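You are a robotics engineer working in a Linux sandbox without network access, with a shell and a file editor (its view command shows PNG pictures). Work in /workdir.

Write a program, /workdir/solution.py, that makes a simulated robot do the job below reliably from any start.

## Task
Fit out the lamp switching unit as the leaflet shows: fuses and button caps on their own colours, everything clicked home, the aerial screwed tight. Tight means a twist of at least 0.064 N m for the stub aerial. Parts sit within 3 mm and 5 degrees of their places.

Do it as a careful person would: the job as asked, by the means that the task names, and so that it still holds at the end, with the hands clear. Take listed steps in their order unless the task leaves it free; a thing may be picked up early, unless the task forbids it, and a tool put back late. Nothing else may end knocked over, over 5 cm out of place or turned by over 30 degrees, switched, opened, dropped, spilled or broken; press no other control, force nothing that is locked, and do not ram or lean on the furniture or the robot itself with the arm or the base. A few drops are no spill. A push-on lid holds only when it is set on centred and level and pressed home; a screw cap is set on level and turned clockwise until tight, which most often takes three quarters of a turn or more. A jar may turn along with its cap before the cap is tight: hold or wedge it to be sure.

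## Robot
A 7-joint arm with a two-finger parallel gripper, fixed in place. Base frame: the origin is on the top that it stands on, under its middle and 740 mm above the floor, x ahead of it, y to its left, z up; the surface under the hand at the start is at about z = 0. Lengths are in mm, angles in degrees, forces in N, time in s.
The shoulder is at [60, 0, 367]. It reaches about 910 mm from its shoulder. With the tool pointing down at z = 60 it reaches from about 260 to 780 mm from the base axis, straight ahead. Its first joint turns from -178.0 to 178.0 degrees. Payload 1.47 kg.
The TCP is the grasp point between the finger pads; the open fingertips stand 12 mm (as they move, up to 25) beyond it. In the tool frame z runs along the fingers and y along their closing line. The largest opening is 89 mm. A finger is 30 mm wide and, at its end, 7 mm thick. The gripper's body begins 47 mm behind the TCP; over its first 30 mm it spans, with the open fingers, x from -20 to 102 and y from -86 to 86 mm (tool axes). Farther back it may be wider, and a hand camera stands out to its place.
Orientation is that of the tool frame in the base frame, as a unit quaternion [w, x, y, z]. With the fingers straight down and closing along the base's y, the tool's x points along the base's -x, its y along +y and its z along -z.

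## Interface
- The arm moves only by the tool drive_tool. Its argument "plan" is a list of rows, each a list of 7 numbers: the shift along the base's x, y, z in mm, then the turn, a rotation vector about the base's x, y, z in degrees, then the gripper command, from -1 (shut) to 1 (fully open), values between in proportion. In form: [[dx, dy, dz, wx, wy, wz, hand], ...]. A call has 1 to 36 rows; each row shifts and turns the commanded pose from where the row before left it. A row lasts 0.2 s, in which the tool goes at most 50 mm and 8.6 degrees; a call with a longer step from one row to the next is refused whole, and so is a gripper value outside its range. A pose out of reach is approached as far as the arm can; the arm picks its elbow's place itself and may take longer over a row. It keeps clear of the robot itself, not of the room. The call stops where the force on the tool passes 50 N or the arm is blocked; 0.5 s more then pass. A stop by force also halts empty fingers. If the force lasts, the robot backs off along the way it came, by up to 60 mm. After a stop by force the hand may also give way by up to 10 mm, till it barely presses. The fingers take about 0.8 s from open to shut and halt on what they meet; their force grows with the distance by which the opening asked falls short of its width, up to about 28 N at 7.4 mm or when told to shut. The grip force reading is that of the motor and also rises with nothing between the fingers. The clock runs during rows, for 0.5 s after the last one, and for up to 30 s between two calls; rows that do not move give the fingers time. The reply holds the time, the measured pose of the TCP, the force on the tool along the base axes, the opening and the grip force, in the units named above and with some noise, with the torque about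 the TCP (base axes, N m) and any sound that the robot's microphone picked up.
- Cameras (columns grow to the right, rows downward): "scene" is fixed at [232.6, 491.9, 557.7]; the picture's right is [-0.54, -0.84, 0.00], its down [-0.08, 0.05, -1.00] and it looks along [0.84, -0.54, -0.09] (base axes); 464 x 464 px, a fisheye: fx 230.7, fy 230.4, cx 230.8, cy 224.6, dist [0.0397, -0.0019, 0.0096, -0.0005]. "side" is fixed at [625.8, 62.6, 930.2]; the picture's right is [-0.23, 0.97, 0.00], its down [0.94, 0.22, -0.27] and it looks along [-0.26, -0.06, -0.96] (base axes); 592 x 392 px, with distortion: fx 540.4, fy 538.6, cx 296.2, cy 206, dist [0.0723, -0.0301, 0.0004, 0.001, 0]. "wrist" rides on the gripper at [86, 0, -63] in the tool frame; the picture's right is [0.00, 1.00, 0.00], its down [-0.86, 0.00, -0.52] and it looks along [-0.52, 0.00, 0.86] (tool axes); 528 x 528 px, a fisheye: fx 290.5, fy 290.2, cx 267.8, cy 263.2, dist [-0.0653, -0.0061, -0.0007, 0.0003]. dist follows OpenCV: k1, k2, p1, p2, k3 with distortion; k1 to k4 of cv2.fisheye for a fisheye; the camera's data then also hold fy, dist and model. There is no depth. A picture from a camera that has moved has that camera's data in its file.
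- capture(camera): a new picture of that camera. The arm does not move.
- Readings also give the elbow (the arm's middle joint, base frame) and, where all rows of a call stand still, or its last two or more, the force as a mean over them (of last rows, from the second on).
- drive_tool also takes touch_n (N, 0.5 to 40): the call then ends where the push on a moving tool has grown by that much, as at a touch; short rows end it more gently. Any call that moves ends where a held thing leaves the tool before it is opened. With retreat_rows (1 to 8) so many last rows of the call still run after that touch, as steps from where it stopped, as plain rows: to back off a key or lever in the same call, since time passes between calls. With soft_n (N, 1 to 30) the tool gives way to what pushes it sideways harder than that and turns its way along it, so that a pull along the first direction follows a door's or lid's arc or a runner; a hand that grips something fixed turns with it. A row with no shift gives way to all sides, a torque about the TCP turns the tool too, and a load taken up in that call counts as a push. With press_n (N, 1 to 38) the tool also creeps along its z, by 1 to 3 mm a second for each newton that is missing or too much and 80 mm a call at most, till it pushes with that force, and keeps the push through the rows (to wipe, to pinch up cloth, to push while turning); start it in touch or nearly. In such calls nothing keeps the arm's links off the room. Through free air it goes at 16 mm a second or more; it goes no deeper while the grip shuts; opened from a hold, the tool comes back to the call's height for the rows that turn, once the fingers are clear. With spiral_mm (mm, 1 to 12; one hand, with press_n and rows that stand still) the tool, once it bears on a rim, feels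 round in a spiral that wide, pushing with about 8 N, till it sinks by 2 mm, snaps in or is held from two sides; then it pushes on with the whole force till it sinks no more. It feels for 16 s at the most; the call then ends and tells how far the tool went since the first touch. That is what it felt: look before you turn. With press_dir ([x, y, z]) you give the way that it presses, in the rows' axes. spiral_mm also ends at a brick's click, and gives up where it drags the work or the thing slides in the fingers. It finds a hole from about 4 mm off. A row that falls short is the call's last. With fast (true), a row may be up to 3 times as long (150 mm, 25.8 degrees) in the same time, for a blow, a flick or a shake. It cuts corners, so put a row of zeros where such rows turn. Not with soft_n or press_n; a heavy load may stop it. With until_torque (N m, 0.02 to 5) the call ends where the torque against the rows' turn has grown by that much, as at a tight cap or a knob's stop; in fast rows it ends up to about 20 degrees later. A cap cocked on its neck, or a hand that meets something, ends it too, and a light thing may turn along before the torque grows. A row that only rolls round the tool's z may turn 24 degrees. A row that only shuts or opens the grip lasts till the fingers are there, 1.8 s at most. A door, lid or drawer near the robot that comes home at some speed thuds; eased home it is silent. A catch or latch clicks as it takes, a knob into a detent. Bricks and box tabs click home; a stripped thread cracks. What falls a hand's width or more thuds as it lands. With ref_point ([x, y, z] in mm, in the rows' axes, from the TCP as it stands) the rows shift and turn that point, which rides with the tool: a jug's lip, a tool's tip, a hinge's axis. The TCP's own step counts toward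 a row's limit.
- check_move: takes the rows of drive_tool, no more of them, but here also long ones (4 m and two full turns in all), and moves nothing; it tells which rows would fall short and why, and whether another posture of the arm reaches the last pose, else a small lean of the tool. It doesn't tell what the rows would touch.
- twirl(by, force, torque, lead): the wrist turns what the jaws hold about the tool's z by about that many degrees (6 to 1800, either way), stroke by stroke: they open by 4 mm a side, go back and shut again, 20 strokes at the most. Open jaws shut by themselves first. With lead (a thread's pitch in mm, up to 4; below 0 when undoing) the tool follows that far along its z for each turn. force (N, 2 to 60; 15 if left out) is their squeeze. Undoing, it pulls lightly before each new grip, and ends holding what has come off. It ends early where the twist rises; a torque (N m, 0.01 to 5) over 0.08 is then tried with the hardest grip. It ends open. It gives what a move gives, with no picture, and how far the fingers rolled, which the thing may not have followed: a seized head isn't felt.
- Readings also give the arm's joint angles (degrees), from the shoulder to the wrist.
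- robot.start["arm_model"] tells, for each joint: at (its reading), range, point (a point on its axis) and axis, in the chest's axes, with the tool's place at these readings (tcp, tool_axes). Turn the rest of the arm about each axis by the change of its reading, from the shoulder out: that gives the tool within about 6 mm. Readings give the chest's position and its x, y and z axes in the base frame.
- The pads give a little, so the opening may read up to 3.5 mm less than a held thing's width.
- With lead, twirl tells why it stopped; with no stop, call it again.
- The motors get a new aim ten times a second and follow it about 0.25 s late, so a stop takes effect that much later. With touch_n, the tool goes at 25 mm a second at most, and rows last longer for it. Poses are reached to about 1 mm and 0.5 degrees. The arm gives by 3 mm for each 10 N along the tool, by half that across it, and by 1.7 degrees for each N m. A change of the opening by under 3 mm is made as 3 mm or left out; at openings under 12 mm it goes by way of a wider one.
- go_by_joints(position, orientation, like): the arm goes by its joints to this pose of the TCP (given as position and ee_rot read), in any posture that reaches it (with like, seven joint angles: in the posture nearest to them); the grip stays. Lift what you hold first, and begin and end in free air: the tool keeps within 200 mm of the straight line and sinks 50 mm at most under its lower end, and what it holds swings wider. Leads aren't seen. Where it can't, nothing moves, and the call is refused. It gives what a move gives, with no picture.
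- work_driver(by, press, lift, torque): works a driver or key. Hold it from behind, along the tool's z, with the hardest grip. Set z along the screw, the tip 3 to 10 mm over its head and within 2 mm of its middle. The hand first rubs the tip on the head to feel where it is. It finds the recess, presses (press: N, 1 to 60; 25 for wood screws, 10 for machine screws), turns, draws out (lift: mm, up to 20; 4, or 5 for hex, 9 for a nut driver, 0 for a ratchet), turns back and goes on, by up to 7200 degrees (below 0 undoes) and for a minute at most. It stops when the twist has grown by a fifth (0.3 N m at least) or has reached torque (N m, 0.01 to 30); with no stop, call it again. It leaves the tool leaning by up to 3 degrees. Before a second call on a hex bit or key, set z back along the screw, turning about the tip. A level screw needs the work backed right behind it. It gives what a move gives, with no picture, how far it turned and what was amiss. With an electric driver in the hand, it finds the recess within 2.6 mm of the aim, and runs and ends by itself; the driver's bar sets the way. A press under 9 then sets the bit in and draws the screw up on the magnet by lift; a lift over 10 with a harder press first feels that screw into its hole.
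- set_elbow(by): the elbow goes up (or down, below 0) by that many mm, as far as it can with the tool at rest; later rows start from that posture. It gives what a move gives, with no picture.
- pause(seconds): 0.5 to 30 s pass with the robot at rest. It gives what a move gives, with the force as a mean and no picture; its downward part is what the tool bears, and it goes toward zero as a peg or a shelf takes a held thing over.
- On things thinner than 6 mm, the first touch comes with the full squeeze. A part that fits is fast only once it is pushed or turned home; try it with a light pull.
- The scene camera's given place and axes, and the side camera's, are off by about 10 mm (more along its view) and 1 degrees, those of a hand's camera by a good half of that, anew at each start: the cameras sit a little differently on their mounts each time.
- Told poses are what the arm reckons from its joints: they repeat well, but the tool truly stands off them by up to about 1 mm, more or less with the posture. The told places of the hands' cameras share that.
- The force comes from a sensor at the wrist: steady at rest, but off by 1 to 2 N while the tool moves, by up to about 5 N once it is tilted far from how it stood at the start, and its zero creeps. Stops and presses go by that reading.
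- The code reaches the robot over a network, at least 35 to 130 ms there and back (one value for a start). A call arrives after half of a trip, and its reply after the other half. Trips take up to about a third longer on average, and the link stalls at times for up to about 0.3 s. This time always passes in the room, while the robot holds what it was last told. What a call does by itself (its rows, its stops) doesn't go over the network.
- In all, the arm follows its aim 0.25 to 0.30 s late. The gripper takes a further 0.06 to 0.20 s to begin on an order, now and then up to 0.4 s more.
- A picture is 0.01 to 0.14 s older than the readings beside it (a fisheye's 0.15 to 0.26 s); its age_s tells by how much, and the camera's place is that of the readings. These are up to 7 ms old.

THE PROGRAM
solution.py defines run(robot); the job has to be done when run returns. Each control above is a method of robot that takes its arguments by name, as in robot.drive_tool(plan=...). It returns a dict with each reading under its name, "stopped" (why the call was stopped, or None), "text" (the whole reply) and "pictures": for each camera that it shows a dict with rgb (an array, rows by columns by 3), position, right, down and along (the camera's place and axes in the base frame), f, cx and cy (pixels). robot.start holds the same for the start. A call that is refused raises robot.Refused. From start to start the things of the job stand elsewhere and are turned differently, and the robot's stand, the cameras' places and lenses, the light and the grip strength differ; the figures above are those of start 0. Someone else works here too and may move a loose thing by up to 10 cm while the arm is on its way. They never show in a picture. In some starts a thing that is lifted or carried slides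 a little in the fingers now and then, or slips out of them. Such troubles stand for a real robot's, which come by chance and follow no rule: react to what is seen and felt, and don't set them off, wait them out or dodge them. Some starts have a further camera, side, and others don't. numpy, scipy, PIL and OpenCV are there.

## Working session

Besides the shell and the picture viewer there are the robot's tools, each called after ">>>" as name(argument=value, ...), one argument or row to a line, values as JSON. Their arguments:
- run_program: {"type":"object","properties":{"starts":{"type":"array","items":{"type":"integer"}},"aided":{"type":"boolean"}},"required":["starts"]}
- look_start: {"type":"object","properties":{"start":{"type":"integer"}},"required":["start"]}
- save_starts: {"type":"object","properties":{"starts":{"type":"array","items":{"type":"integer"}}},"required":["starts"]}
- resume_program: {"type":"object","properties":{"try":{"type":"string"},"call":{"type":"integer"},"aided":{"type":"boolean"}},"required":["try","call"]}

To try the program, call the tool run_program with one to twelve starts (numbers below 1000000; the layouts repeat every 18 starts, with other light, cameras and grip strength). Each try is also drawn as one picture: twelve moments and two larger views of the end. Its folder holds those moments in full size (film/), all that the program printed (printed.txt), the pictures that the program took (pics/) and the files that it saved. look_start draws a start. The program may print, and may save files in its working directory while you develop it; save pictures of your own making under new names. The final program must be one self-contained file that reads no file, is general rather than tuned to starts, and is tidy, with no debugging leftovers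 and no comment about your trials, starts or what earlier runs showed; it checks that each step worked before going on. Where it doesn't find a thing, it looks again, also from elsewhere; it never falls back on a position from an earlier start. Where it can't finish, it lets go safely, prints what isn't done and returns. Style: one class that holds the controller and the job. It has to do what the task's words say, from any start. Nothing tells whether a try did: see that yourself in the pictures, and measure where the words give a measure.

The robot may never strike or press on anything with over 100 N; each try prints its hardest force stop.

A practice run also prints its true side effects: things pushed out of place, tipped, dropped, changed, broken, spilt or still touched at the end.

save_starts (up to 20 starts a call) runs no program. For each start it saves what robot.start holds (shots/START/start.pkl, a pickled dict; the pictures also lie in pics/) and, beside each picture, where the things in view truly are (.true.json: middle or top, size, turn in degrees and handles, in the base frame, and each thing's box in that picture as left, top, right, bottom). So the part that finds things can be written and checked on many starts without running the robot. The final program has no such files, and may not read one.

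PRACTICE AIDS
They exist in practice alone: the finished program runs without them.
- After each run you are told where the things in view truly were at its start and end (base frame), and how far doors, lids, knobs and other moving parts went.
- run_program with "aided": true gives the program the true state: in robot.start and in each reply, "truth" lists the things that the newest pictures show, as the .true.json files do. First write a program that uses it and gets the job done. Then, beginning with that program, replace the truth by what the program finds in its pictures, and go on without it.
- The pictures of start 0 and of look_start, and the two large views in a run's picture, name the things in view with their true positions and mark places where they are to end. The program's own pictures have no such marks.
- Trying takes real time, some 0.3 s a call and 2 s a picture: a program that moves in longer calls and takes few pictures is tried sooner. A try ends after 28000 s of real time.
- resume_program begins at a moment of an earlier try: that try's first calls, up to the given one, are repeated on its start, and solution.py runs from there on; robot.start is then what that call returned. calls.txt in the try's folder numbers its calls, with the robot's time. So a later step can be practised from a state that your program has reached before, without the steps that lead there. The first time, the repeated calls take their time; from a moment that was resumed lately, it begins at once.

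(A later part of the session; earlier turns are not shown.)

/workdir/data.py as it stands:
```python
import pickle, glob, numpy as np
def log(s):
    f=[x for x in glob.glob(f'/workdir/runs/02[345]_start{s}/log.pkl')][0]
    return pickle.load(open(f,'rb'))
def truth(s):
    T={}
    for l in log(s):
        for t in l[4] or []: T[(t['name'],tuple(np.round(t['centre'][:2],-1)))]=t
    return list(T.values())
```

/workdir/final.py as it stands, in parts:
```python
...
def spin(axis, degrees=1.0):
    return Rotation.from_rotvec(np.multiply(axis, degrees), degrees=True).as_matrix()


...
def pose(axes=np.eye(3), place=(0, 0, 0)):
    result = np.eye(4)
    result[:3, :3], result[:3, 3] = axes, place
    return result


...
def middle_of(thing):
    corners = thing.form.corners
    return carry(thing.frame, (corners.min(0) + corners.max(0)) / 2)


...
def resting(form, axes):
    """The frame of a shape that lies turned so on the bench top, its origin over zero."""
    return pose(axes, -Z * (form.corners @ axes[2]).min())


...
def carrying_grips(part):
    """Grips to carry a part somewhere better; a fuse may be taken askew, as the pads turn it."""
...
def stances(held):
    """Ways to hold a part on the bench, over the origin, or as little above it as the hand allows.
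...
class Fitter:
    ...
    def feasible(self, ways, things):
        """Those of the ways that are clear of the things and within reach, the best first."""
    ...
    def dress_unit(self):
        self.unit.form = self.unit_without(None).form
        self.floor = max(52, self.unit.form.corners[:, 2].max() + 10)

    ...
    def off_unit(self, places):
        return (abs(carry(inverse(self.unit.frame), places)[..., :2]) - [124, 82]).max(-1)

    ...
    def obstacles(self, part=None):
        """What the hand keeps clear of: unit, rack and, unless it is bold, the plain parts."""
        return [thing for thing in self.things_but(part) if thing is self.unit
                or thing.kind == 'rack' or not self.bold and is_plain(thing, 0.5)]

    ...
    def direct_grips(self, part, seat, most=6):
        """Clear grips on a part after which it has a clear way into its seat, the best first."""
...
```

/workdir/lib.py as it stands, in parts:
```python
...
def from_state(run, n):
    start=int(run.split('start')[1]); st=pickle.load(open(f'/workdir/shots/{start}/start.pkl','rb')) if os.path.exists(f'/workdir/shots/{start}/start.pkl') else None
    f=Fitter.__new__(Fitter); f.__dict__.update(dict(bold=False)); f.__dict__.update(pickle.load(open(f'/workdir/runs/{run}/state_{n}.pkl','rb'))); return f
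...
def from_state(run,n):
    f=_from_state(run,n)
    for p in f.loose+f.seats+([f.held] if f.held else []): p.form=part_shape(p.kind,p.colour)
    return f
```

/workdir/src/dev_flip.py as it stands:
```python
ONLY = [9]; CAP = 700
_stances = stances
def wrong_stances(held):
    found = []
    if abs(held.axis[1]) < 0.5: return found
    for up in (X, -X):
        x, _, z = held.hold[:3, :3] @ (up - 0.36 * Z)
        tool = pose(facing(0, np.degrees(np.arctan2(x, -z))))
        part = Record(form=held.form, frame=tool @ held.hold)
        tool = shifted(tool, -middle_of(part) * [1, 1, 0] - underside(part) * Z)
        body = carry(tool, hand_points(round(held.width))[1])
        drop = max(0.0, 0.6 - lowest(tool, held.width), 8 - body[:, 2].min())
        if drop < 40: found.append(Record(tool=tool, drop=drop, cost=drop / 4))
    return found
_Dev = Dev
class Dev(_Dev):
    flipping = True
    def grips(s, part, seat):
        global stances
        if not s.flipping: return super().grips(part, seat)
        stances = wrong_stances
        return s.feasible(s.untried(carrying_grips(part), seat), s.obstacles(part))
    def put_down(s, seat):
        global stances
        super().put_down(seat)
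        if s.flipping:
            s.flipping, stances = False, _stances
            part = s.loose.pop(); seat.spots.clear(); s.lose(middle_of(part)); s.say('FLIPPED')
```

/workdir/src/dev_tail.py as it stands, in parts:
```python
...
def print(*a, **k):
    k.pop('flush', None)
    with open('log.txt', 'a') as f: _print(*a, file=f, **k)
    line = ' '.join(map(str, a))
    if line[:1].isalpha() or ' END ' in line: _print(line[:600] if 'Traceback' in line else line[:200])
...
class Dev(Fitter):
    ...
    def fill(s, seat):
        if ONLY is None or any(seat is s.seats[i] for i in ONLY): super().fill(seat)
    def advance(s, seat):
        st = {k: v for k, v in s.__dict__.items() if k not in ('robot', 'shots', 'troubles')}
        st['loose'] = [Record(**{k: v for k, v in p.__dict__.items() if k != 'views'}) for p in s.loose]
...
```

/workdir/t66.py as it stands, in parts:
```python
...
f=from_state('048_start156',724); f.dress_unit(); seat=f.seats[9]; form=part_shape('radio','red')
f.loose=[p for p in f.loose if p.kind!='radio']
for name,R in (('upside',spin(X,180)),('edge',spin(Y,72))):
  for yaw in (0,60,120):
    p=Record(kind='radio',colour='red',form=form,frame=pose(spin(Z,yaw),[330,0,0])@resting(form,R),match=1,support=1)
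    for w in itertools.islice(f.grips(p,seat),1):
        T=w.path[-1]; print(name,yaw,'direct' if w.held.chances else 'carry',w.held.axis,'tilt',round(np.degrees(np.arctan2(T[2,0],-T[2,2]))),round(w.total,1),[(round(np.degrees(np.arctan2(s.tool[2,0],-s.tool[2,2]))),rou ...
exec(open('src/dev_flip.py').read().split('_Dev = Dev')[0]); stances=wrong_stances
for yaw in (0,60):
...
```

```bash
cd /workdir; sed -i 's/\[330,0,0\]/AT/g; s/^f.loose=/AT=[float(x) for x in sys.argv[1].split(",")]; f.loose=/' t66.py; python t66.py 210,-420,0;  python t66.py 400,-480,0
```

```text
upside 0 carry [-1. -0. -0.] tilt 60 13.1 [(-44, np.float64(0.1), [-0.0, -1.0, 0.2])]
upside 60 carry [1. 0. 0.] tilt 60 12.5 [(-44, np.float64(0.8), [-0.0, 1.0, 0.2])]
upside 120 carry [-1. -0. -0.] tilt 60 11.2 [(-44, np.float64(0.1), [-0.0, -1.0, 0.2])]
edge 0 carry [-0. -1. -0.] tilt -12 1.5 [(60, np.float64(0.3), [0.0, 0.0, 1.0]), (-16, 0.0, [-1.0, 0.0, 0.2])]
edge 60 carry [0. 1. 0.] tilt 48 2.2 [(-24, np.float64(0.0), [0.0, 0.0, 1.0]), (52, np.float64(0.1), [-1.0, -0.0, 0.2])]
edge 120 carry [0. 1. 0.] tilt 36 1.7 [(-36, 0.0, [0.0, -0.0, 1.0]), (40, np.float64(0.3), [-1.0, 0.0, 0.2])]
flip 0 [-1. -0. -0.] tilt 0 -0.8 []
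flip 60 [-1. -0. -0.] tilt 0 -0.7 []
upside 0 carry [0. 1. 0.] tilt 60 13.5 [(-44, np.float64(3.9), [-1.0, 0.0, 0.2])]
upside 60 carry [-1. -0. -0.] tilt 60 11.5 [(-44, np.float64(0.1), [-0.0, -1.0, 0.2])]
upside 120 carry [-1. -0. -0.] tilt 60 10.9 [(-44, np.float64(0.1), [-0.0, -1.0, 0.2])]
edge 0 carry [-0. -1. -0.] tilt -12 1.3 [(60, np.float64(0.3), [0.0, 0.0, 1.0]), (-16, 0.0, [-1.0, 0.0, 0.2])]
edge 60 carry [-0. -1. -0.] tilt -12 2.0 [(60, np.float64(0.3), [-0.0, 0.0, 1.0]), (-16, 0.0, [-1.0, -0.0, 0.2])]
edge 120 carry [0. 1. 0.] tilt 36 1.4 [(-36, 0.0, [0.0, -0.0, 1.0]), (40, np.float64(0.3), [-1.0, 0.0, 0.2])]
flip 0 [-1. -0. -0.] tilt 0 -0.7 []
flip 60 [-1. -0. -0.] tilt 0 -0.8 []
```

```bash
cd /workdir; sed -i 's/; stances=wrong_stances/; stances=wrong_stances; import lib; lib.stances=stances/' t66.py; python t66.py 210,-420,0 | tail -2; cat src/dev_tail.py src/dev_flip.py > tmp/tail.py; ./build.sh tmp/tail.py
```

```text
flip 0 [0. 1. 0.] tilt 60 11.1 [(-50, np.float64(18.2), [0.9, 0.0, -0.3])]
flip 60 [-0. -1. -0.] tilt 60 11.2 [(-50, np.float64(18.2), [-0.9, -0.0, -0.3])]
```

>>> run_program(
  starts=[156,153,157,160],
)

```text
start 156: the program ran to its end; ended at 45 s after 27 calls; force stops 0; side effects: none; picture: runs/050_start156/film.png
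truly, at the start (base frame, mm): lamp switching unit middle [354.0, -257.0, 11.0], turned -47.0 degrees; relay middle [218.0, -37.0, 11.0], turned 18.0 degrees; relay middle [161.0, -256.0, 11.0], turned 73.0 degrees; relay middle [296.0, -57.0, 11.0], turned -101.0 degrees; purple fuse middle [506.0, -498.0, 3.0], turned 110.0 degrees; red fuse middle [253.0, -327.0, 3.0], turned 7.0 degrees; yellow fuse middle [459.0, -560.0, 3.0], turned 49.0 degrees; blue button cap middle [446.0, -427.0, 7.0], turned 46.0 degrees; white button cap middle [252.0, 0.0, 7.0], turned -6.0 degrees; orange button cap middle [78.0, -336.0, 7.0], turned 124.0 degrees; radio board middle [187.0, -357.0, 6.0], turned -57.0 degrees; stub aerial middle [365.0, -551.0, 6.0], turned 53.0 degrees; leaflet middle [544.0, -103.0, 133.0], turned -48.0 degrees
truly, at the end (base frame, mm): lamp switching unit middle [354.0, -257.0, 11.0], turned -47.0 degrees; relay middle [218.0, -37.0, 11.0], turned 18.0 degrees; relay middle [161.0, -256.0, 11.0], turned 73.0 degrees; relay middle [296.0, -57.0, 11.0], turned -101.0 degrees; purple fuse middle [506.0, -498.0, 3.0], turned 110.0 degrees; red fuse middle [253.0, -327.0, 3.0], turned 7.0 degrees; yellow fuse middle [459.0, -560.0, 3.0], turned 49.0 degrees; blue button cap middle [446.0, -427.0, 7.0], turned 46.0 degrees; white button cap middle [252.0, 0.0, 7.0], turned -6.0 degrees; orange button cap middle [78.0, -336.0, 7.0], turned 124.0 degrees; radio board middle [187.0, -357.0, 6.0], turned -57.0 degrees; stub aerial middle [365.0, -551.0, 6.0], turned 53.0 degrees; leaflet middle [544.0, -103.0, 133.0], turned -48.0 degrees
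Not done: the purple fuse is not fitted
Not done: the red fuse is not fitted
Not done: the yellow fuse is not fitted
Not done: the blue cap is not fitted
Not done: the white cap is not fitted
Not done: the orange cap is not fitted
Not done: the blue relay is not fitted
Not done: the blue relay is not fitted
Not done: the blue relay is not fitted
Not done: the red radio is not fitted
Not done: the brass aerial is not fitted
#27 t45/61 END [('f', None), ('f', None), ('f', None), ('c', None), ('c', None), ('c', None), ('r', None), ('r', None), ('r', None), ('r', None), ('a', None)] MB 382 cpu 19

start 153: the program ran to its end; ended at 39 s after 24 calls; force stops 0; side effects: none; picture: runs/050_start153/film.png
truly, at the start (base frame, mm): lamp switching unit middle [529.0, -240.0, 11.0], turned -45.0 degrees; relay middle [471.0, -44.0, 11.0], turned -151.0 degrees; relay middle [417.0, -89.0, 11.0], turned -35.0 degrees; relay middle [274.0, -21.0, 11.0], turned -5.0 degrees; purple fuse middle [499.0, -484.0, 3.0], turned 5.0 degrees; red fuse middle [711.0, -408.0, 6.0], turned 11.0 degrees; yellow fuse middle [621.0, -140.0, 3.0], turned -53.0 degrees; blue button cap middle [312.0, -131.0, 7.0], turned -141.0 degrees; white button cap middle [406.0, -346.0, 7.0], turned -4.0 degrees; orange button cap middle [282.0, 69.0, 7.0], turned -148.0 degrees; radio board middle [576.0, -552.0, 6.0], turned -97.0 degrees; stub aerial middle [784.0, -352.0, 6.0], turned -70.0 degrees; leaflet middle [783.0, -103.0, 133.0], turned -47.0 degrees
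truly, at the end (base frame, mm): lamp switching unit middle [529.0, -240.0, 11.0], turned -45.0 degrees; relay middle [471.0, -44.0, 11.0], turned -151.0 degrees; relay middle [417.0, -89.0, 11.0], turned -35.0 degrees; relay middle [274.0, -21.0, 11.0], turned -5.0 degrees; purple fuse middle [499.0, -484.0, 3.0], turned 5.0 degrees; red fuse middle [711.0, -408.0, 6.0], turned 11.0 degrees; yellow fuse middle [621.0, -140.0, 3.0], turned -53.0 degrees; blue button cap middle [312.0, -131.0, 7.0], turned -141.0 degrees; white button cap middle [406.0, -346.0, 7.0], turned -4.0 degrees; orange button cap middle [282.0, 69.0, 7.0], turned -148.0 degrees; radio board middle [576.0, -552.0, 6.0], turned -97.0 degrees; stub aerial middle [784.0, -352.0, 6.0], turned -70.0 degrees; leaflet middle [783.0, -103.0, 133.0], turned -47.0 degrees
Not done: the purple fuse is not fitted
Not done: the red fuse is not fitted
Not done: the yellow fuse is not fitted
Not done: the blue cap is not fitted
Not done: the white cap is not fitted
Not done: the orange cap is not fitted
Not done: the blue relay is not fitted
Not done: the blue relay is not fitted
Not done: the blue relay is not fitted
Not done: the red radio is not fitted
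Not done: the brass aerial is not fitted
#24 t39/49 END [('f', None), ('f', None), ('f', None), ('c', None), ('c', None), ('c', None), ('r', None), ('r', None), ('r', None), ('r', None), ('a', None)] MB 382 cpu 15

start 157: the program ran to its end; ended at 41 s after 22 calls; force stops 0; side effects: none; picture: runs/050_start157/film.png
truly, at the start (base frame, mm): lamp switching unit middle [289.0, -340.0, 11.0], turned 72.0 degrees; relay middle [374.0, -142.0, 11.0], turned 51.0 degrees; relay middle [111.0, -195.0, 11.0], turned 56.0 degrees; relay middle [204.0, -137.0, 11.0], turned -34.0 degrees; purple fuse middle [472.0, -241.0, 3.0], turned 174.0 degrees; red fuse middle [569.0, -407.0, 6.0], turned -76.0 degrees; yellow fuse middle [633.0, -526.0, 3.0], turned 153.0 degrees; blue button cap middle [280.0, -22.0, 7.0], turned -38.0 degrees; white button cap middle [360.0, -84.0, 7.0], turned -32.0 degrees; orange button cap middle [286.0, -112.0, 7.0], turned 45.0 degrees; radio board middle [497.0, -475.0, 6.0], turned 98.0 degrees; stub aerial middle [724.0, -257.0, 6.0], turned -117.0 degrees; leaflet middle [524.0, 10.0, 133.0], turned -59.0 degrees
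truly, at the end (base frame, mm): lamp switching unit middle [289.0, -340.0, 11.0], turned 72.0 degrees; relay middle [374.0, -142.0, 11.0], turned 51.0 degrees; relay middle [111.0, -195.0, 11.0], turned 56.0 degrees; relay middle [204.0, -137.0, 11.0], turned -34.0 degrees; purple fuse middle [472.0, -241.0, 3.0], turned 174.0 degrees; red fuse middle [569.0, -407.0, 6.0], turned -76.0 degrees; yellow fuse middle [633.0, -526.0, 3.0], turned 153.0 degrees; blue button cap middle [280.0, -22.0, 7.0], turned -38.0 degrees; white button cap middle [360.0, -84.0, 7.0], turned -32.0 degrees; orange button cap middle [286.0, -112.0, 7.0], turned 45.0 degrees; radio board middle [497.0, -475.0, 6.0], turned 98.0 degrees; stub aerial middle [724.0, -257.0, 6.0], turned -117.0 degrees
Not done: the purple fuse is not fitted
Not done: the red fuse is not fitted
Not done: the yellow fuse is not fitted
Not done: the blue cap is not fitted
Not done: the white cap is not fitted
Not done: the orange cap is not fitted
Not done: the blue relay is not fitted
Not done: the blue relay is not fitted
Not done: the blue relay is not fitted
Not done: the red radio is not fitted
Not done: the brass aerial is not fitted
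#22 t41/60 END [('f', None), ('f', None), ('f', None), ('c', None), ('c', None), ('c', None), ('r', None), ('r', None), ('r', None), ('r', None), ('a', None)] MB 381 cpu 21

start 160: the program ran to its end; ended at 48 s after 26 calls; force stops 0; side effects: none; picture: runs/050_start160/film.png
truly, at the start (base frame, mm): lamp switching unit middle [506.0, -272.0, 11.0], turned -45.0 degrees; relay middle [410.0, -116.0, 11.0], turned -16.0 degrees; relay middle [441.0, 44.0, 11.0], turned 44.0 degrees; relay middle [379.0, -350.0, 11.0], turned -32.0 degrees; purple fuse middle [491.0, -542.0, 3.0], turned 105.0 degrees; red fuse middle [635.0, -446.0, 3.0], turned -170.0 degrees; yellow fuse middle [490.0, -476.0, 3.0], turned -59.0 degrees; blue button cap middle [323.0, -2.0, 7.0], turned 45.0 degrees; white button cap middle [362.0, -417.0, 7.0], turned 139.0 degrees; orange button cap middle [260.0, -40.0, 7.0], turned 119.0 degrees; radio board middle [520.0, -612.0, 6.0], turned -1.0 degrees; stub aerial middle [564.0, -453.0, 6.0], turned 79.0 degrees; leaflet middle [685.0, -120.0, 133.0], turned -44.0 degrees
truly, at the end (base frame, mm): lamp switching unit middle [506.0, -272.0, 11.0], turned -45.0 degrees; relay middle [410.0, -116.0, 11.0], turned -16.0 degrees; relay middle [441.0, 44.0, 11.0], turned 44.0 degrees; relay middle [379.0, -350.0, 11.0], turned -32.0 degrees; purple fuse middle [491.0, -542.0, 3.0], turned 105.0 degrees; red fuse middle [635.0, -446.0, 3.0], turned -170.0 degrees; yellow fuse middle [490.0, -476.0, 3.0], turned -59.0 degrees; blue button cap middle [323.0, -2.0, 7.0], turned 45.0 degrees; white button cap middle [362.0, -417.0, 7.0], turned 139.0 degrees; orange button cap middle [260.0, -40.0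, 7.0], turned 119.0 degrees; radio board middle [520.0, -612.0, 6.0], turned -1.0 degrees; stub aerial middle [564.0, -453.0, 6.0], turned 79.0 degrees; leaflet middle [685.0, -120.0, 133.0], turned -44.0 degrees
Not done: the purple fuse is not fitted
Not done: the red fuse is not fitted
Not done: the yellow fuse is not fitted
Not done: the blue cap is not fitted
Not done: the white cap is not fitted
Not done: the orange cap is not fitted
Not done: the blue relay is not fitted
Not done: the blue relay is not fitted
Not done: the blue relay is not fitted
Not done: the red radio is not fitted
Not done: the brass aerial is not fitted
#26 t48/64 END [('f', None), ('f', None), ('f', None), ('c', None), ('c', None), ('c', None), ('r', None), ('r', None), ('r', None), ('r', None), ('a', None)] MB 391 cpu 18
```

```bash
cd /workdir; python - <<'EOF'
s=open('/workdir/src/dev_tail.py').read()
s=s.replace("for i in ONLY): super().fill(seat)\n","for i in ONLY): super().fill(seat)\n        else: seat.fast = True\n")
open('/workdir/src/dev_tail.py','w').write(s)
EOF
cat src/dev_tail.py src/dev_flip.py > tmp/tail.py; ./build.sh tmp/tail.py
```

```text
(no output)
```

>>> run_program(
  starts=[156,153,157,160],
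)

```text
start 156: the program ran to its end; ended at 181 s after 105 calls; force stops 0; side effects: none; picture: runs/051_start156/film.png
truly, at the start (base frame, mm): lamp switching unit middle [354.0, -257.0, 11.0], turned -47.0 degrees; relay middle [218.0, -37.0, 11.0], turned 18.0 degrees; relay middle [161.0, -256.0, 11.0], turned 73.0 degrees; relay middle [296.0, -57.0, 11.0], turned -101.0 degrees; purple fuse middle [506.0, -498.0, 3.0], turned 110.0 degrees; red fuse middle [253.0, -327.0, 3.0], turned 7.0 degrees; yellow fuse middle [459.0, -560.0, 3.0], turned 49.0 degrees; blue button cap middle [446.0, -427.0, 7.0], turned 46.0 degrees; white button cap middle [252.0, 0.0, 7.0], turned -6.0 degrees; orange button cap middle [78.0, -336.0, 7.0], turned 124.0 degrees; radio board middle [187.0, -357.0, 6.0], turned -57.0 degrees; stub aerial middle [365.0, -551.0, 6.0], turned 53.0 degrees; leaflet middle [544.0, -103.0, 133.0], turned -48.0 degrees
truly, at the end (base frame, mm): lamp switching unit middle [354.0, -257.0, 11.0], turned -47.0 degrees; relay middle [218.0, -37.0, 11.0], turned 18.0 degrees; relay middle [161.0, -256.0, 11.0], turned 73.0 degrees; relay middle [296.0, -57.0, 11.0], turned -101.0 degrees; purple fuse middle [506.0, -498.0, 3.0], turned 110.0 degrees; red fuse middle [253.0, -327.0, 3.0], turned 7.0 degrees; yellow fuse middle [459.0, -560.0, 3.0], turned 49.0 degrees; blue button cap middle [446.0, -427.0, 7.0], turned 46.0 degrees; white button cap middle [252.0, 0.0, 7.0], turned -6.0 degrees; orange button cap middle [78.0, -336.0, 7.0], turned 124.0 degrees; radio board middle [395.0, -339.0, 14.0], turned -47.0 degrees; stub aerial middle [365.0, -551.0, 6.0], turned 53.0 degrees; leaflet middle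 [544.0, -103.0, 133.0], turned -48.0 degrees
#105 t182/206 END [('f', None), ('f', None), ('f', None), ('c', None), ('c', None), ('c', None), ('r', None), ('r', None), ('r', None), ('r', -0.1), ('a', None)] MB 414 cpu 28

start 153: the program ran to its end; ended at 182 s after 109 calls; force stops 0; side effects: none; picture: runs/051_start153/film.png
truly, at the start (base frame, mm): lamp switching unit middle [529.0, -240.0, 11.0], turned -45.0 degrees; relay middle [471.0, -44.0, 11.0], turned -151.0 degrees; relay middle [417.0, -89.0, 11.0], turned -35.0 degrees; relay middle [274.0, -21.0, 11.0], turned -5.0 degrees; purple fuse middle [499.0, -484.0, 3.0], turned 5.0 degrees; red fuse middle [711.0, -408.0, 6.0], turned 11.0 degrees; yellow fuse middle [621.0, -140.0, 3.0], turned -53.0 degrees; blue button cap middle [312.0, -131.0, 7.0], turned -141.0 degrees; white button cap middle [406.0, -346.0, 7.0], turned -4.0 degrees; orange button cap middle [282.0, 69.0, 7.0], turned -148.0 degrees; radio board middle [576.0, -552.0, 6.0], turned -97.0 degrees; stub aerial middle [784.0, -352.0, 6.0], turned -70.0 degrees; leaflet middle [783.0, -103.0, 133.0], turned -47.0 degrees
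truly, at the end (base frame, mm): lamp switching unit middle [529.0, -240.0, 11.0], turned -45.0 degrees; relay middle [471.0, -44.0, 11.0], turned -151.0 degrees; relay middle [417.0, -89.0, 11.0], turned -35.0 degrees; relay middle [274.0, -21.0, 11.0], turned -5.0 degrees; purple fuse middle [499.0, -484.0, 3.0], turned 5.0 degrees; red fuse middle [711.0, -408.0, 6.0], turned 11.0 degrees; yellow fuse middle [621.0, -140.0, 3.0], turned -53.0 degrees; blue button cap middle [312.0, -131.0, 7.0], turned -141.0 degrees; white button cap middle [406.0, -346.0, 7.0], turned -4.0 degrees; orange button cap middle [282.0, 69.0, 7.0], turned -148.0 degrees; radio board middle [575.0, -320.0, 14.0], turned -45.0 degrees; stub aerial middle [784.0, -352.0, 6.0], turned -70.0 degrees; leaflet middle [783.0, -103.0, 133.0], turned -47.0 degrees
#109 t182/196 END [('f', None), ('f', None), ('f', None), ('c', None), ('c', None), ('c', None), ('r', None), ('r', None), ('r', None), ('r', 0.5), ('a', None)] MB 414 cpu 24

start 157: the program ran to its end; ended at 284 s after 156 calls; force stops 0; side effects: none; picture: runs/051_start157/film.png
truly, at the start (base frame, mm): lamp switching unit middle [289.0, -340.0, 11.0], turned 72.0 degrees; relay middle [374.0, -142.0, 11.0], turned 51.0 degrees; relay middle [111.0, -195.0, 11.0], turned 56.0 degrees; relay middle [204.0, -137.0, 11.0], turned -34.0 degrees; purple fuse middle [472.0, -241.0, 3.0], turned 174.0 degrees; red fuse middle [569.0, -407.0, 6.0], turned -76.0 degrees; yellow fuse middle [633.0, -526.0, 3.0], turned 153.0 degrees; blue button cap middle [280.0, -22.0, 7.0], turned -38.0 degrees; white button cap middle [360.0, -84.0, 7.0], turned -32.0 degrees; orange button cap middle [286.0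, -112.0, 7.0], turned 45.0 degrees; radio board middle [497.0, -475.0, 6.0], turned 98.0 degrees; stub aerial middle [724.0, -257.0, 6.0], turned -117.0 degrees; leaflet middle [524.0, 10.0, 133.0], turned -59.0 degrees
truly, at the end (base frame, mm): lamp switching unit middle [273.0, -423.0, 11.0], turned 73.0 degrees; relay middle [374.0, -142.0, 11.0], turned 51.0 degrees; relay middle [111.0, -195.0, 11.0], turned 56.0 degrees; relay middle [204.0, -137.0, 11.0], turned -34.0 degrees; purple fuse middle [472.0, -241.0, 3.0], turned 174.0 degrees; red fuse middle [569.0, -407.0, 6.0], turned -76.0 degrees; yellow fuse middle [633.0, -526.0, 3.0], turned 153.0 degrees; blue button cap middle [280.0, -22.0, 7.0], turned -38.0 degrees; white button cap middle [360.0, -84.0, 7.0], turned -32.0 degrees; orange button cap middle [286.0, -112.0, 7.0], turned 45.0 degrees; radio board middle [323.0, -346.0, 14.0], turned 73.0 degrees; stub aerial middle [724.0, -257.0, 6.0], turned -117.0 degrees; leaflet middle [524.0, 10.0, 133.0], turned -59.0 degrees
red radio: the unit is not where it was
#156 t284/328 END [('f', None), ('f', None), ('f', None), ('c', None), ('c', None), ('c', None), ('r', None), ('r', None), ('r', None), ('r', -0.1), ('a', None)] MB 431 cpu 60

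start 160: the program ran to its end; ended at 250 s after 150 calls; force stops 0; side effects: none; picture: runs/051_start160/film.png
truly, at the start (base frame, mm): lamp switching unit middle [506.0, -272.0, 11.0], turned -45.0 degrees; relay middle [410.0, -116.0, 11.0], turned -16.0 degrees; relay middle [441.0, 44.0, 11.0], turned 44.0 degrees; relay middle [379.0, -350.0, 11.0], turned -32.0 degrees; purple fuse middle [491.0, -542.0, 3.0], turned 105.0 degrees; red fuse middle [635.0, -446.0, 3.0], turned -170.0 degrees; yellow fuse middle [490.0, -476.0, 3.0], turned -59.0 degrees; blue button cap middle [323.0, -2.0, 7.0], turned 45.0 degrees; white button cap middle [362.0, -417.0, 7.0], turned 139.0 degrees; orange button cap middle [260.0, -40.0, 7.0], turned 119.0 degrees; radio board middle [520.0, -612.0, 6.0], turned -1.0 degrees; stub aerial middle [564.0, -453.0, 6.0], turned 79.0 degrees; leaflet middle [685.0, -120.0, 133.0], turned -44.0 degrees
truly, at the end (base frame, mm): lamp switching unit middle [506.0, -272.0, 11.0], turned -45.0 degrees; relay middle [410.0, -116.0, 11.0], turned -16.0 degrees; relay middle [441.0, 44.0, 11.0], turned 44.0 degrees; relay middle [379.0, -350.0, 11.0], turned -32.0 degrees; purple fuse middle [491.0, -542.0, 3.0], turned 105.0 degrees; red fuse middle [635.0, -446.0, 3.0], turned -170.0 degrees; yellow fuse middle [490.0, -476.0, 3.0], turned -59.0 degrees; blue button cap middle [323.0, -2.0, 7.0], turned 45.0 degrees; white button cap middle [362.0, -417.0, 7.0], turned 139.0 degrees; orange button cap middle [260.0, -40.0, 7.0], turned 119.0 degrees; radio board middle [550.0, -352.0, 14.0], turned -45.0 degrees; stub aerial middle [564.0, -453.0, 6.0], turned 79.0 degrees; leaflet middle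 [685.0, -120.0, 133.0], turned -44.0 degrees
red radio: it slipped out of the fingers
red radio: the fingers did not close on it
#150 t249/274 END [('f', None), ('f', None), ('f', None), ('c', None), ('c', None), ('c', None), ('r', None), ('r', None), ('r', None), ('r', 0.2), ('a', None)] MB 415 cpu 33
```

```bash
cd /workdir; for s in 156 153 157 160; do echo == $s; grep -h "FLIP\|FOUND\|pick pic\|put down\|insert\|^red\|gap " runs/051_start$s/log.txt | cut -c1-175; done
```

```text
== 156
#30 t54/75 FOUND redrad[ 186.8 -356.6    6. ] up[0. 0. 1.] m0.46 s0.83  []
#34 t60/82 pick pic12 redrad[ 186.1 -356.8    6. ] up[0. 0. 1.] m0.37 s0.81 CARRY tot11.8 [ 193. -366.   28.] h-57 t-36 gap52 q [-64.  39.  -2. 104.  -4.  73.  -7.]
      gap 40.0 hold-planned [0.  0.1 0. ] [-0.8 -0.  -0.5]
#54 t99/117 put down redrad[ 280.  -510.    12.2] up[ 0.9 -0.  -0.3] m1.00 s1.00
#54 t99/117 FLIPPED
#61 t111/131 FOUND redrad[ 310.2 -494.2    6. ] up[-0. -0.  1.] m0.51 s0.86  []
#64 t117/138 pick pic16 redrad[ 310.9 -494.2    6. ] up[-0. -0.  1.] m0.48 s0.84 direct tot2.9 [ 311. -494.   27.] h74 t-0 gap52 q [ -64.   36.    1.  108.   -0.   35. -137.]
      gap 40.0 hold-planned [-0.   0.1  0. ] [-0.1  0.   0.2]
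#79 t142/164 insert red radio [ 396. -339.   41.] h-47 t-0 lean [-0.  0.] short 0 q [-44.  33.  -1. 126.   1.  22.   1.]
== 153
#29 t50/65 FOUND redrad[ 575.3 -552.7    6. ] up[0. 0. 1.] m0.55 s0.94  []
#34 t59/75 pick pic13 redrad[ 575.7 -553.7    6. ] up[-0.  0.  1.] m0.54 s0.90 CARRY tot10.9 [ 578. -536.   26.] h-98 t60 gap52 q [-30.  62.  -2.  75. -82.  52. 129.]
      gap 40.0 hold-planned [-0.   0.1  0. ] [ 0.7 -0.  -0.7]
#55 t101/112 put down redrad[ 270.  -340.    12.2] up[-0.9  0.  -0.3] m1.00 s1.00
#55 t101/112 FLIPPED
#61 t108/121 FOUND redrad[ 255.  -321.4    6. ] up[0. 0. 1.] m0.44 s0.86  []
#64 t112/126 pick pic17 redrad[ 255.7 -322.1    6. ] up[0. 0. 1.] m0.48 s0.81 direct tot2.2 [ 256. -322.   27.] h-77 t0 gap52 q [-56.  14.  -2. 148.   2.  18.  17.]
      gap 40.0 hold-planned [-0.  -0.2 -0. ] [-0.2 -0.  -0.3]
#81 t139/153 insert red radio [ 575. -321.   41.] h-45 t0 lean [ 0. -0.] short 0 q [-32.  50.  -0.  92.   0.  38.  13.]
== 157
#26 t52/74 FOUND redrad[ 495.8 -475.8    6. ] up[-0. -0.  1.] m0.49 s0.70  []
#32 t61/83 pick pic12 redrad[ 496.4 -474.5    6. ] up[ 0. -0.  1.] m0.51 s0.86 CARRY tot11.3 [ 494. -457.   26.] h-82 t60 gap52 q [ -32.   41.   -0.  114. -114.   47.  154.]
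      gap 40.0 hold-planned [ 0.   0.1 -0. ] [ 0.2  0.  -0.5]
#51 t98/116 put down redrad[ 420.  -200.    12.2] up[ 0.9  0.  -0.3] m1.00 s1.00
#51 t98/116 FLIPPED
#57 t106/127 FOUND redrad[ 409.  -182.5    6. ] up[-0.  0.  1.] m0.47 s0.81  []
#60 t111/133 pick pic16 redrad[ 409.3 -182.6    6. ] up[-0.  0.  1.] m0.47 s0.75 CARRY tot-0.6 [ 409. -183.   28.] h-21 t0 gap52 q [-28.  16.   0. 145.  -0.  19.  -7.]
      gap 40.0 hold-planned [-0.  0.  0.] [-0.1  0.   0.4]
#79 t159/188 put down redrad[ 440. -390.    6.] up[ 0. -0.  1.] m1.00 s1.00
#82 t162/192 FOUND redrad[ 439.4 -391.1    6. ] up[-0.  0.  1.] m0.50 s0.89  []
#85 t167/198 pick pic19 redrad[ 439.2 -391.2    6. ] up[-0.  0.  1.] m0.49 s0.80 CARRY tot-0.8 [ 439. -391.   28.] h-31 t0 gap52 q [-45.  35.  -1. 110.   1.  34. -17.]
      gap 40.0 hold-planned [-0.  0.  0.] [ 0.3 -0.   0.3]
#104 t208/237 put down redrad[ 420. -460.    6.] up[ 0. -0.  1.] m1.00 s1.00
#107 t211/242 FOUND redrad[ 419.9 -460.1    6. ] up[-0.  0.  1.] m0.49 s0.87  []
#110 t215/247 pick pic22 redrad[ 419.4 -460.3    6. ] up[-0.  0.  1.] m0.47 s0.88 direct tot2.4 [ 419. -460.   27.] h-30 t0 gap52 q [-52.  41.  -0. 100.   1.  39. -23.]
      gap 40.0 hold-planned [ 0.  -0.1 -0. ] [ 0.2 -0.   0.3]
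red radio: the unit is not where it was
#131 t246/282 insert red radio [ 323. -345.   41.] h-108 t0 lean [-0.  0.] short 0 q [-50.  28.  -2. 135.   3.  17.  53.]
== 160
#29 t57/77 FOUND redrad[ 519. -611.    6.] up[0. 0. 1.] m0.52 s0.97  []
#33 t64/85 pick pic12 redrad[ 517.6 -610.8    6. ] up[-0.  0.  1.] m0.49 s0.94 CARRY tot10.9 [ 500. -610.   26.] h-1 t60 gap52 q [ -70.   65.    1.   70.   81.   54. -127.]
      gap 40.0 hold-planned [ 0.  -0.2 -0. ] [ 0.6 -0.  -0.5]
#54 t104/123 put down redrad[ 190.  -330.    12.2] up[-0.9 -0.  -0.3] m1.00 s1.00
#54 t104/123 FLIPPED
#60 t112/134 FOUND redrad[ 169.9 -318.9    6. ] up[0. 0. 1.] m0.45 s0.83  []
#63 t116/140 pick pic16 redrad[ 170.4 -319.2    6. ] up[0. 0. 1.] m0.46 s0.83 direct tot2.1 [ 170. -319.   27.] h-66 t0 gap52 q [-67.   9.  -4. 156.   2.  14.  -6.]
      gap 40.0 hold-planned [0.  0.2 0. ] [0.1 0.  0.1]
red radio: it slipped out of the fingers
#81 t144/168 FOUND redrad[ 204.7 -339.6    6. ] up[0. 0. 1.] m0.44 s0.86  []
#84 t149/173 pick pic20 redrad[ 205.  -339.8    6. ] up[0. 0. 1.] m0.46 s0.84 direct tot2.0 [ 205. -340.   27.] h-54 t0 gap52 q [-68.  13.   0. 150.  -0.  17. -13.]
red radio: the fingers did not close on it
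#104 t178/198 FOUND redrad[ 172.9 -299.3    6. ] up[0. 0. 1.] m0.49 s0.93  []
#107 t182/203 pick pic24 redrad[ 173.  -299.6    6. ] up[0. 0. 1.] m0.45 s0.88 direct tot2.7 [ 173. -300.   27.] h-50 t0 gap52 q [-69.   7.  -0. 160.   1.  14. -20.]
      gap 40.0 hold-planned [-0.   0.2 -0. ] [0.1 0.  0.9]
#124 t209/230 insert red radio [ 549. -351.   42.] h-45 t-0 lean [-0. -0.] short 0 q [-35.  49.  -1.  93.   1.  38.   9.]
```

```bash
cd /workdir; sed -n '/FLIPPED/,/not where/p' runs/051_start157/log.txt | cut -c1-420; ls runs/051_start157 | grep state
```

```text
#51 t98/116 FLIPPED
      pic14 unit True sup0.78 agree0.50 [ 0.1  0.4 -0.2] -0.11
      pic14 stock: blurel[ 373.9 -142.4   10.5] up[0. 1. 0.] m0.41 s0.94 | redrad[ 410.2 -183.2    6. ] up[-0.  0.  1.] m0.39 s0.88 | blurel[ 204.7 -137.9   10.5] up[ 0.  1. -0.] m0.46 s1.00 | purfus[ 471.1 -241.5    2.6] up[ 0.  1. -0.] m0.45 s0.71 | redfus[ 567.8 -411.7    2.6] up[-0.  1. -0.] m0.51 s0.92 | whicap[360.2 -85.2   6.6] up[0. 0. 1.] m0.67 s0.91 | oracap[ 286.8 -113.     6.6] up[0. 0. 1.] m0.50 s1.00 | 
#55 t103/122 search pic14 [ 468. -223.  168.] h-25 t0
      pic15 stock: redrad[ 409.  -182.5    6. ] up[-0.  0.  1.] m0.46 s0.82 | blurel[ 373.1 -141.8   10.5] up[0. 1. 0.] m0.45 s0.94 | purfus[ 470.8 -241.6    2.6] up[0. 1. 0.] m0.51 s0.80
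#57 t106/127 FOUND redrad[ 409.  -182.5    6. ] up[-0.  0.  1.] m0.47 s0.81  []
#60 t111/133 pick pic16 redrad[ 409.3 -182.6    6. ] up[-0.  0.  1.] m0.47 s0.75 CARRY tot-0.6 [ 409. -183.   28.] h-21 t0 gap52 q [-28.  16.   0. 145.  -0.  19.  -7.]
      gap 40.0 hold-planned [-0.  0.  0.] [-0.1  0.   0.4]
#79 t159/188 put down redrad[ 440. -390.    6.] up[ 0. -0.  1.] m1.00 s1.00
      pic18 stock: redrad[ 439.4 -391.1    6. ] up[-0.  0.  1.] m0.46 s0.90 | redfus[ 569.3 -406.5    2.6] up[-0.  1. -0.] m0.48 s0.64
#82 t162/192 FOUND redrad[ 439.4 -391.1    6. ] up[-0.  0.  1.] m0.50 s0.89  []
#85 t167/198 pick pic19 redrad[ 439.2 -391.2    6. ] up[-0.  0.  1.] m0.49 s0.80 CARRY tot-0.8 [ 439. -391.   28.] h-31 t0 gap52 q [-45.  35.  -1. 110.   1.  34. -17.]
      gap 40.0 hold-planned [-0.  0.  0.] [ 0.3 -0.   0.3]
#104 t208/237 put down redrad[ 420. -460.    6.] up[ 0. -0.  1.] m1.00 s1.00
      pic21 stock: redrad[ 419.9 -460.1    6. ] up[-0.  0.  1.] m0.46 s0.89
#107 t211/242 FOUND redrad[ 419.9 -460.1    6. ] up[-0.  0.  1.] m0.49 s0.87  []
#110 t215/247 pick pic22 redrad[ 419.4 -460.3    6. ] up[-0.  0.  1.] m0.47 s0.88 direct tot2.4 [ 419. -460.   27.] h-30 t0 gap52 q [-52.  41.  -0. 100.   1.  39. -23.]
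      gap 40.0 hold-planned [ 0.  -0.1 -0. ] [ 0.2 -0.   0.3]
      pic23 unit False sup0.07 agree-0.18 [ 0. -0.  0.] 0.00
red radio: the unit is not where it was
state_104.pkl
state_122.pkl
state_127.pkl
state_22.pkl
state_41.pkl
state_51.pkl
state_72.pkl
state_79.pkl
state_97.pkl
```

```bash
cd /workdir; cat > t67.py <<'EOF'
from lib import *
for st in (79,104):
    f=from_state('051_start157',st); f.dress_unit(); seat=f.seats[9]
    print(st,'bold',f.bold,[(p.colour+p.kind,middle_of(p).round().tolist(),round(float(p.match),2),round(float(p.support),2)) for p in f.loose if f.off_unit(middle_of(p))<20])
    p=[p for p in f.loose if p.kind=='radio'][-1]; print(middle_of(p),[round(w.total,1) for w in f.direct_grips(p,seat)])
EOF
python t67.py; grep "pic14 stock" runs/051_start157/log.txt | cut -c420-
```

```text
79 bold False [('whitecap', [316.0, -259.0, 23.0], 0.52, 0.46), ('whitecap', [351.0, -245.0, 26.0], 0.24, 0.0)]
[ 440. -390.    6.] []
104 bold True [('whitecap', [316.0, -259.0, 23.0], 0.52, 0.46), ('whitecap', [351.0, -245.0, 26.0], 0.24, 0.0)]
[ 420. -460.    6.] [np.float64(2.4), np.float64(3.1), np.float64(3.7), np.float64(3.9), np.float64(4.7), np.float64(4.9)]
 blucap[280.7 -23.3   6.6] up[-0. -0.  1.] m0.65 s0.97 | whicap[ 315.7 -259.2   22.5] up[-0.  0.  1.] m0.52 s0.46 | whicap[ 351.3 -244.9   26. ] up[ 0.  1. -0.] m0.24 s0.00
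```

```bash
cd /workdir; sed -i 's/up - 0.36 \* Z/up - 1.3 * Z/; s/if drop < 40: found.append(Record(tool=tool, drop=drop, cost=drop \/ 4))/if drop < 95: found.append(Record(tool=tool, drop=drop, cost=drop \/ 30))/' src/dev_flip.py; python t66.py 210,-420,0 | tail -2; cat src/dev_tail.py src/dev_flip.py > tmp/tail.py; ./build.sh tmp/tail.py
```

```text
edge 60 carry [0. 1. 0.] tilt 48 2.2 [(-24, np.float64(0.0), [0.0, 0.0, 1.0]), (52, np.float64(0.1), [-1.0, -0.0, 0.2])]
edge 120 carry [0. 1. 0.] tilt 36 1.7 [(-36, 0.0, [0.0, -0.0, 1.0]), (40, np.float64(0.3), [-1.0, 0.0, 0.2])]
```

```bash
cd /workdir; python - <<'EOF'
s=open('/workdir/src/dev_flip.py').read()
s=s.replace("for up in (X, -X):","for up in UPS[0]:").replace("(up - 1.3 * Z)","up").replace("if drop < 95: found.append(Record(tool=tool, drop=drop, cost=drop / 30))","if drop < 16: found.append(Record(tool=tool, drop=drop, cost=drop / 2))")
s=s.replace("_stances = stances","_stances = stances\nUPS = [(X + 0.3 * Z, -X + 0.3 * Z), (-Z + 0.15 * X, -Z - 0.15 * X)]")
s=s.replace("""        if s.flipping:
            s.flipping""","""        if s.flipping and UPS.pop(0) and not UPS:
            s.flipping""").replace("CAP = 700","CAP = 800")
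open('/workdir/src/dev_flip.py','w').write(s)
s=open('/workdir/t66.py').read()
s+='''
UPS.pop(0)
for yaw in (0,60):
    p=Record(kind='radio',colour='red',form=form,frame=pose(spin(Z,yaw),AT)@resting(form,spin(Y,72)),match=1,support=1)
    for w in itertools.islice(f.feasible(carrying_grips(p),f.obstacles(p)),1):
        T=w.path[-1]; print('flip2',yaw,w.held.axis,'tilt',round(np.degrees(np.arctan2(T[2,0],-T[2,2]))),round(w.total,1),[(round(np.degrees(np.arctan2(s.tool[2,0],-s.tool[2,2]))),round(s.drop,1),(s.tool@w.held.hold)[2,:3].round(1).tolist()) for s in stances(w.held)])
'''
open('/workdir/t66.py','w').write(s)
EOF
python t66.py 210,-420,0 | tail -4; cat src/dev_tail.py src/dev_flip.py > tmp/tail.py; ./build.sh tmp/tail.py
```

```text
flip 0 [-0. -1. -0.] tilt -12 2.6 [(61, np.float64(0.1), [1.0, 0.0, 0.3])]
flip 60 [0. 1. 0.] tilt -12 2.5 [(61, np.float64(0.1), [-1.0, -0.0, 0.3])]
flip2 0 [0. 1. 0.] tilt -36 6.1 [(63, np.float64(1.0), [-0.1, -0.0, -1.0])]
flip2 60 [0. 1. 0.] tilt -36 5.3 [(63, np.float64(1.0), [-0.1, -0.0, -1.0])]
```

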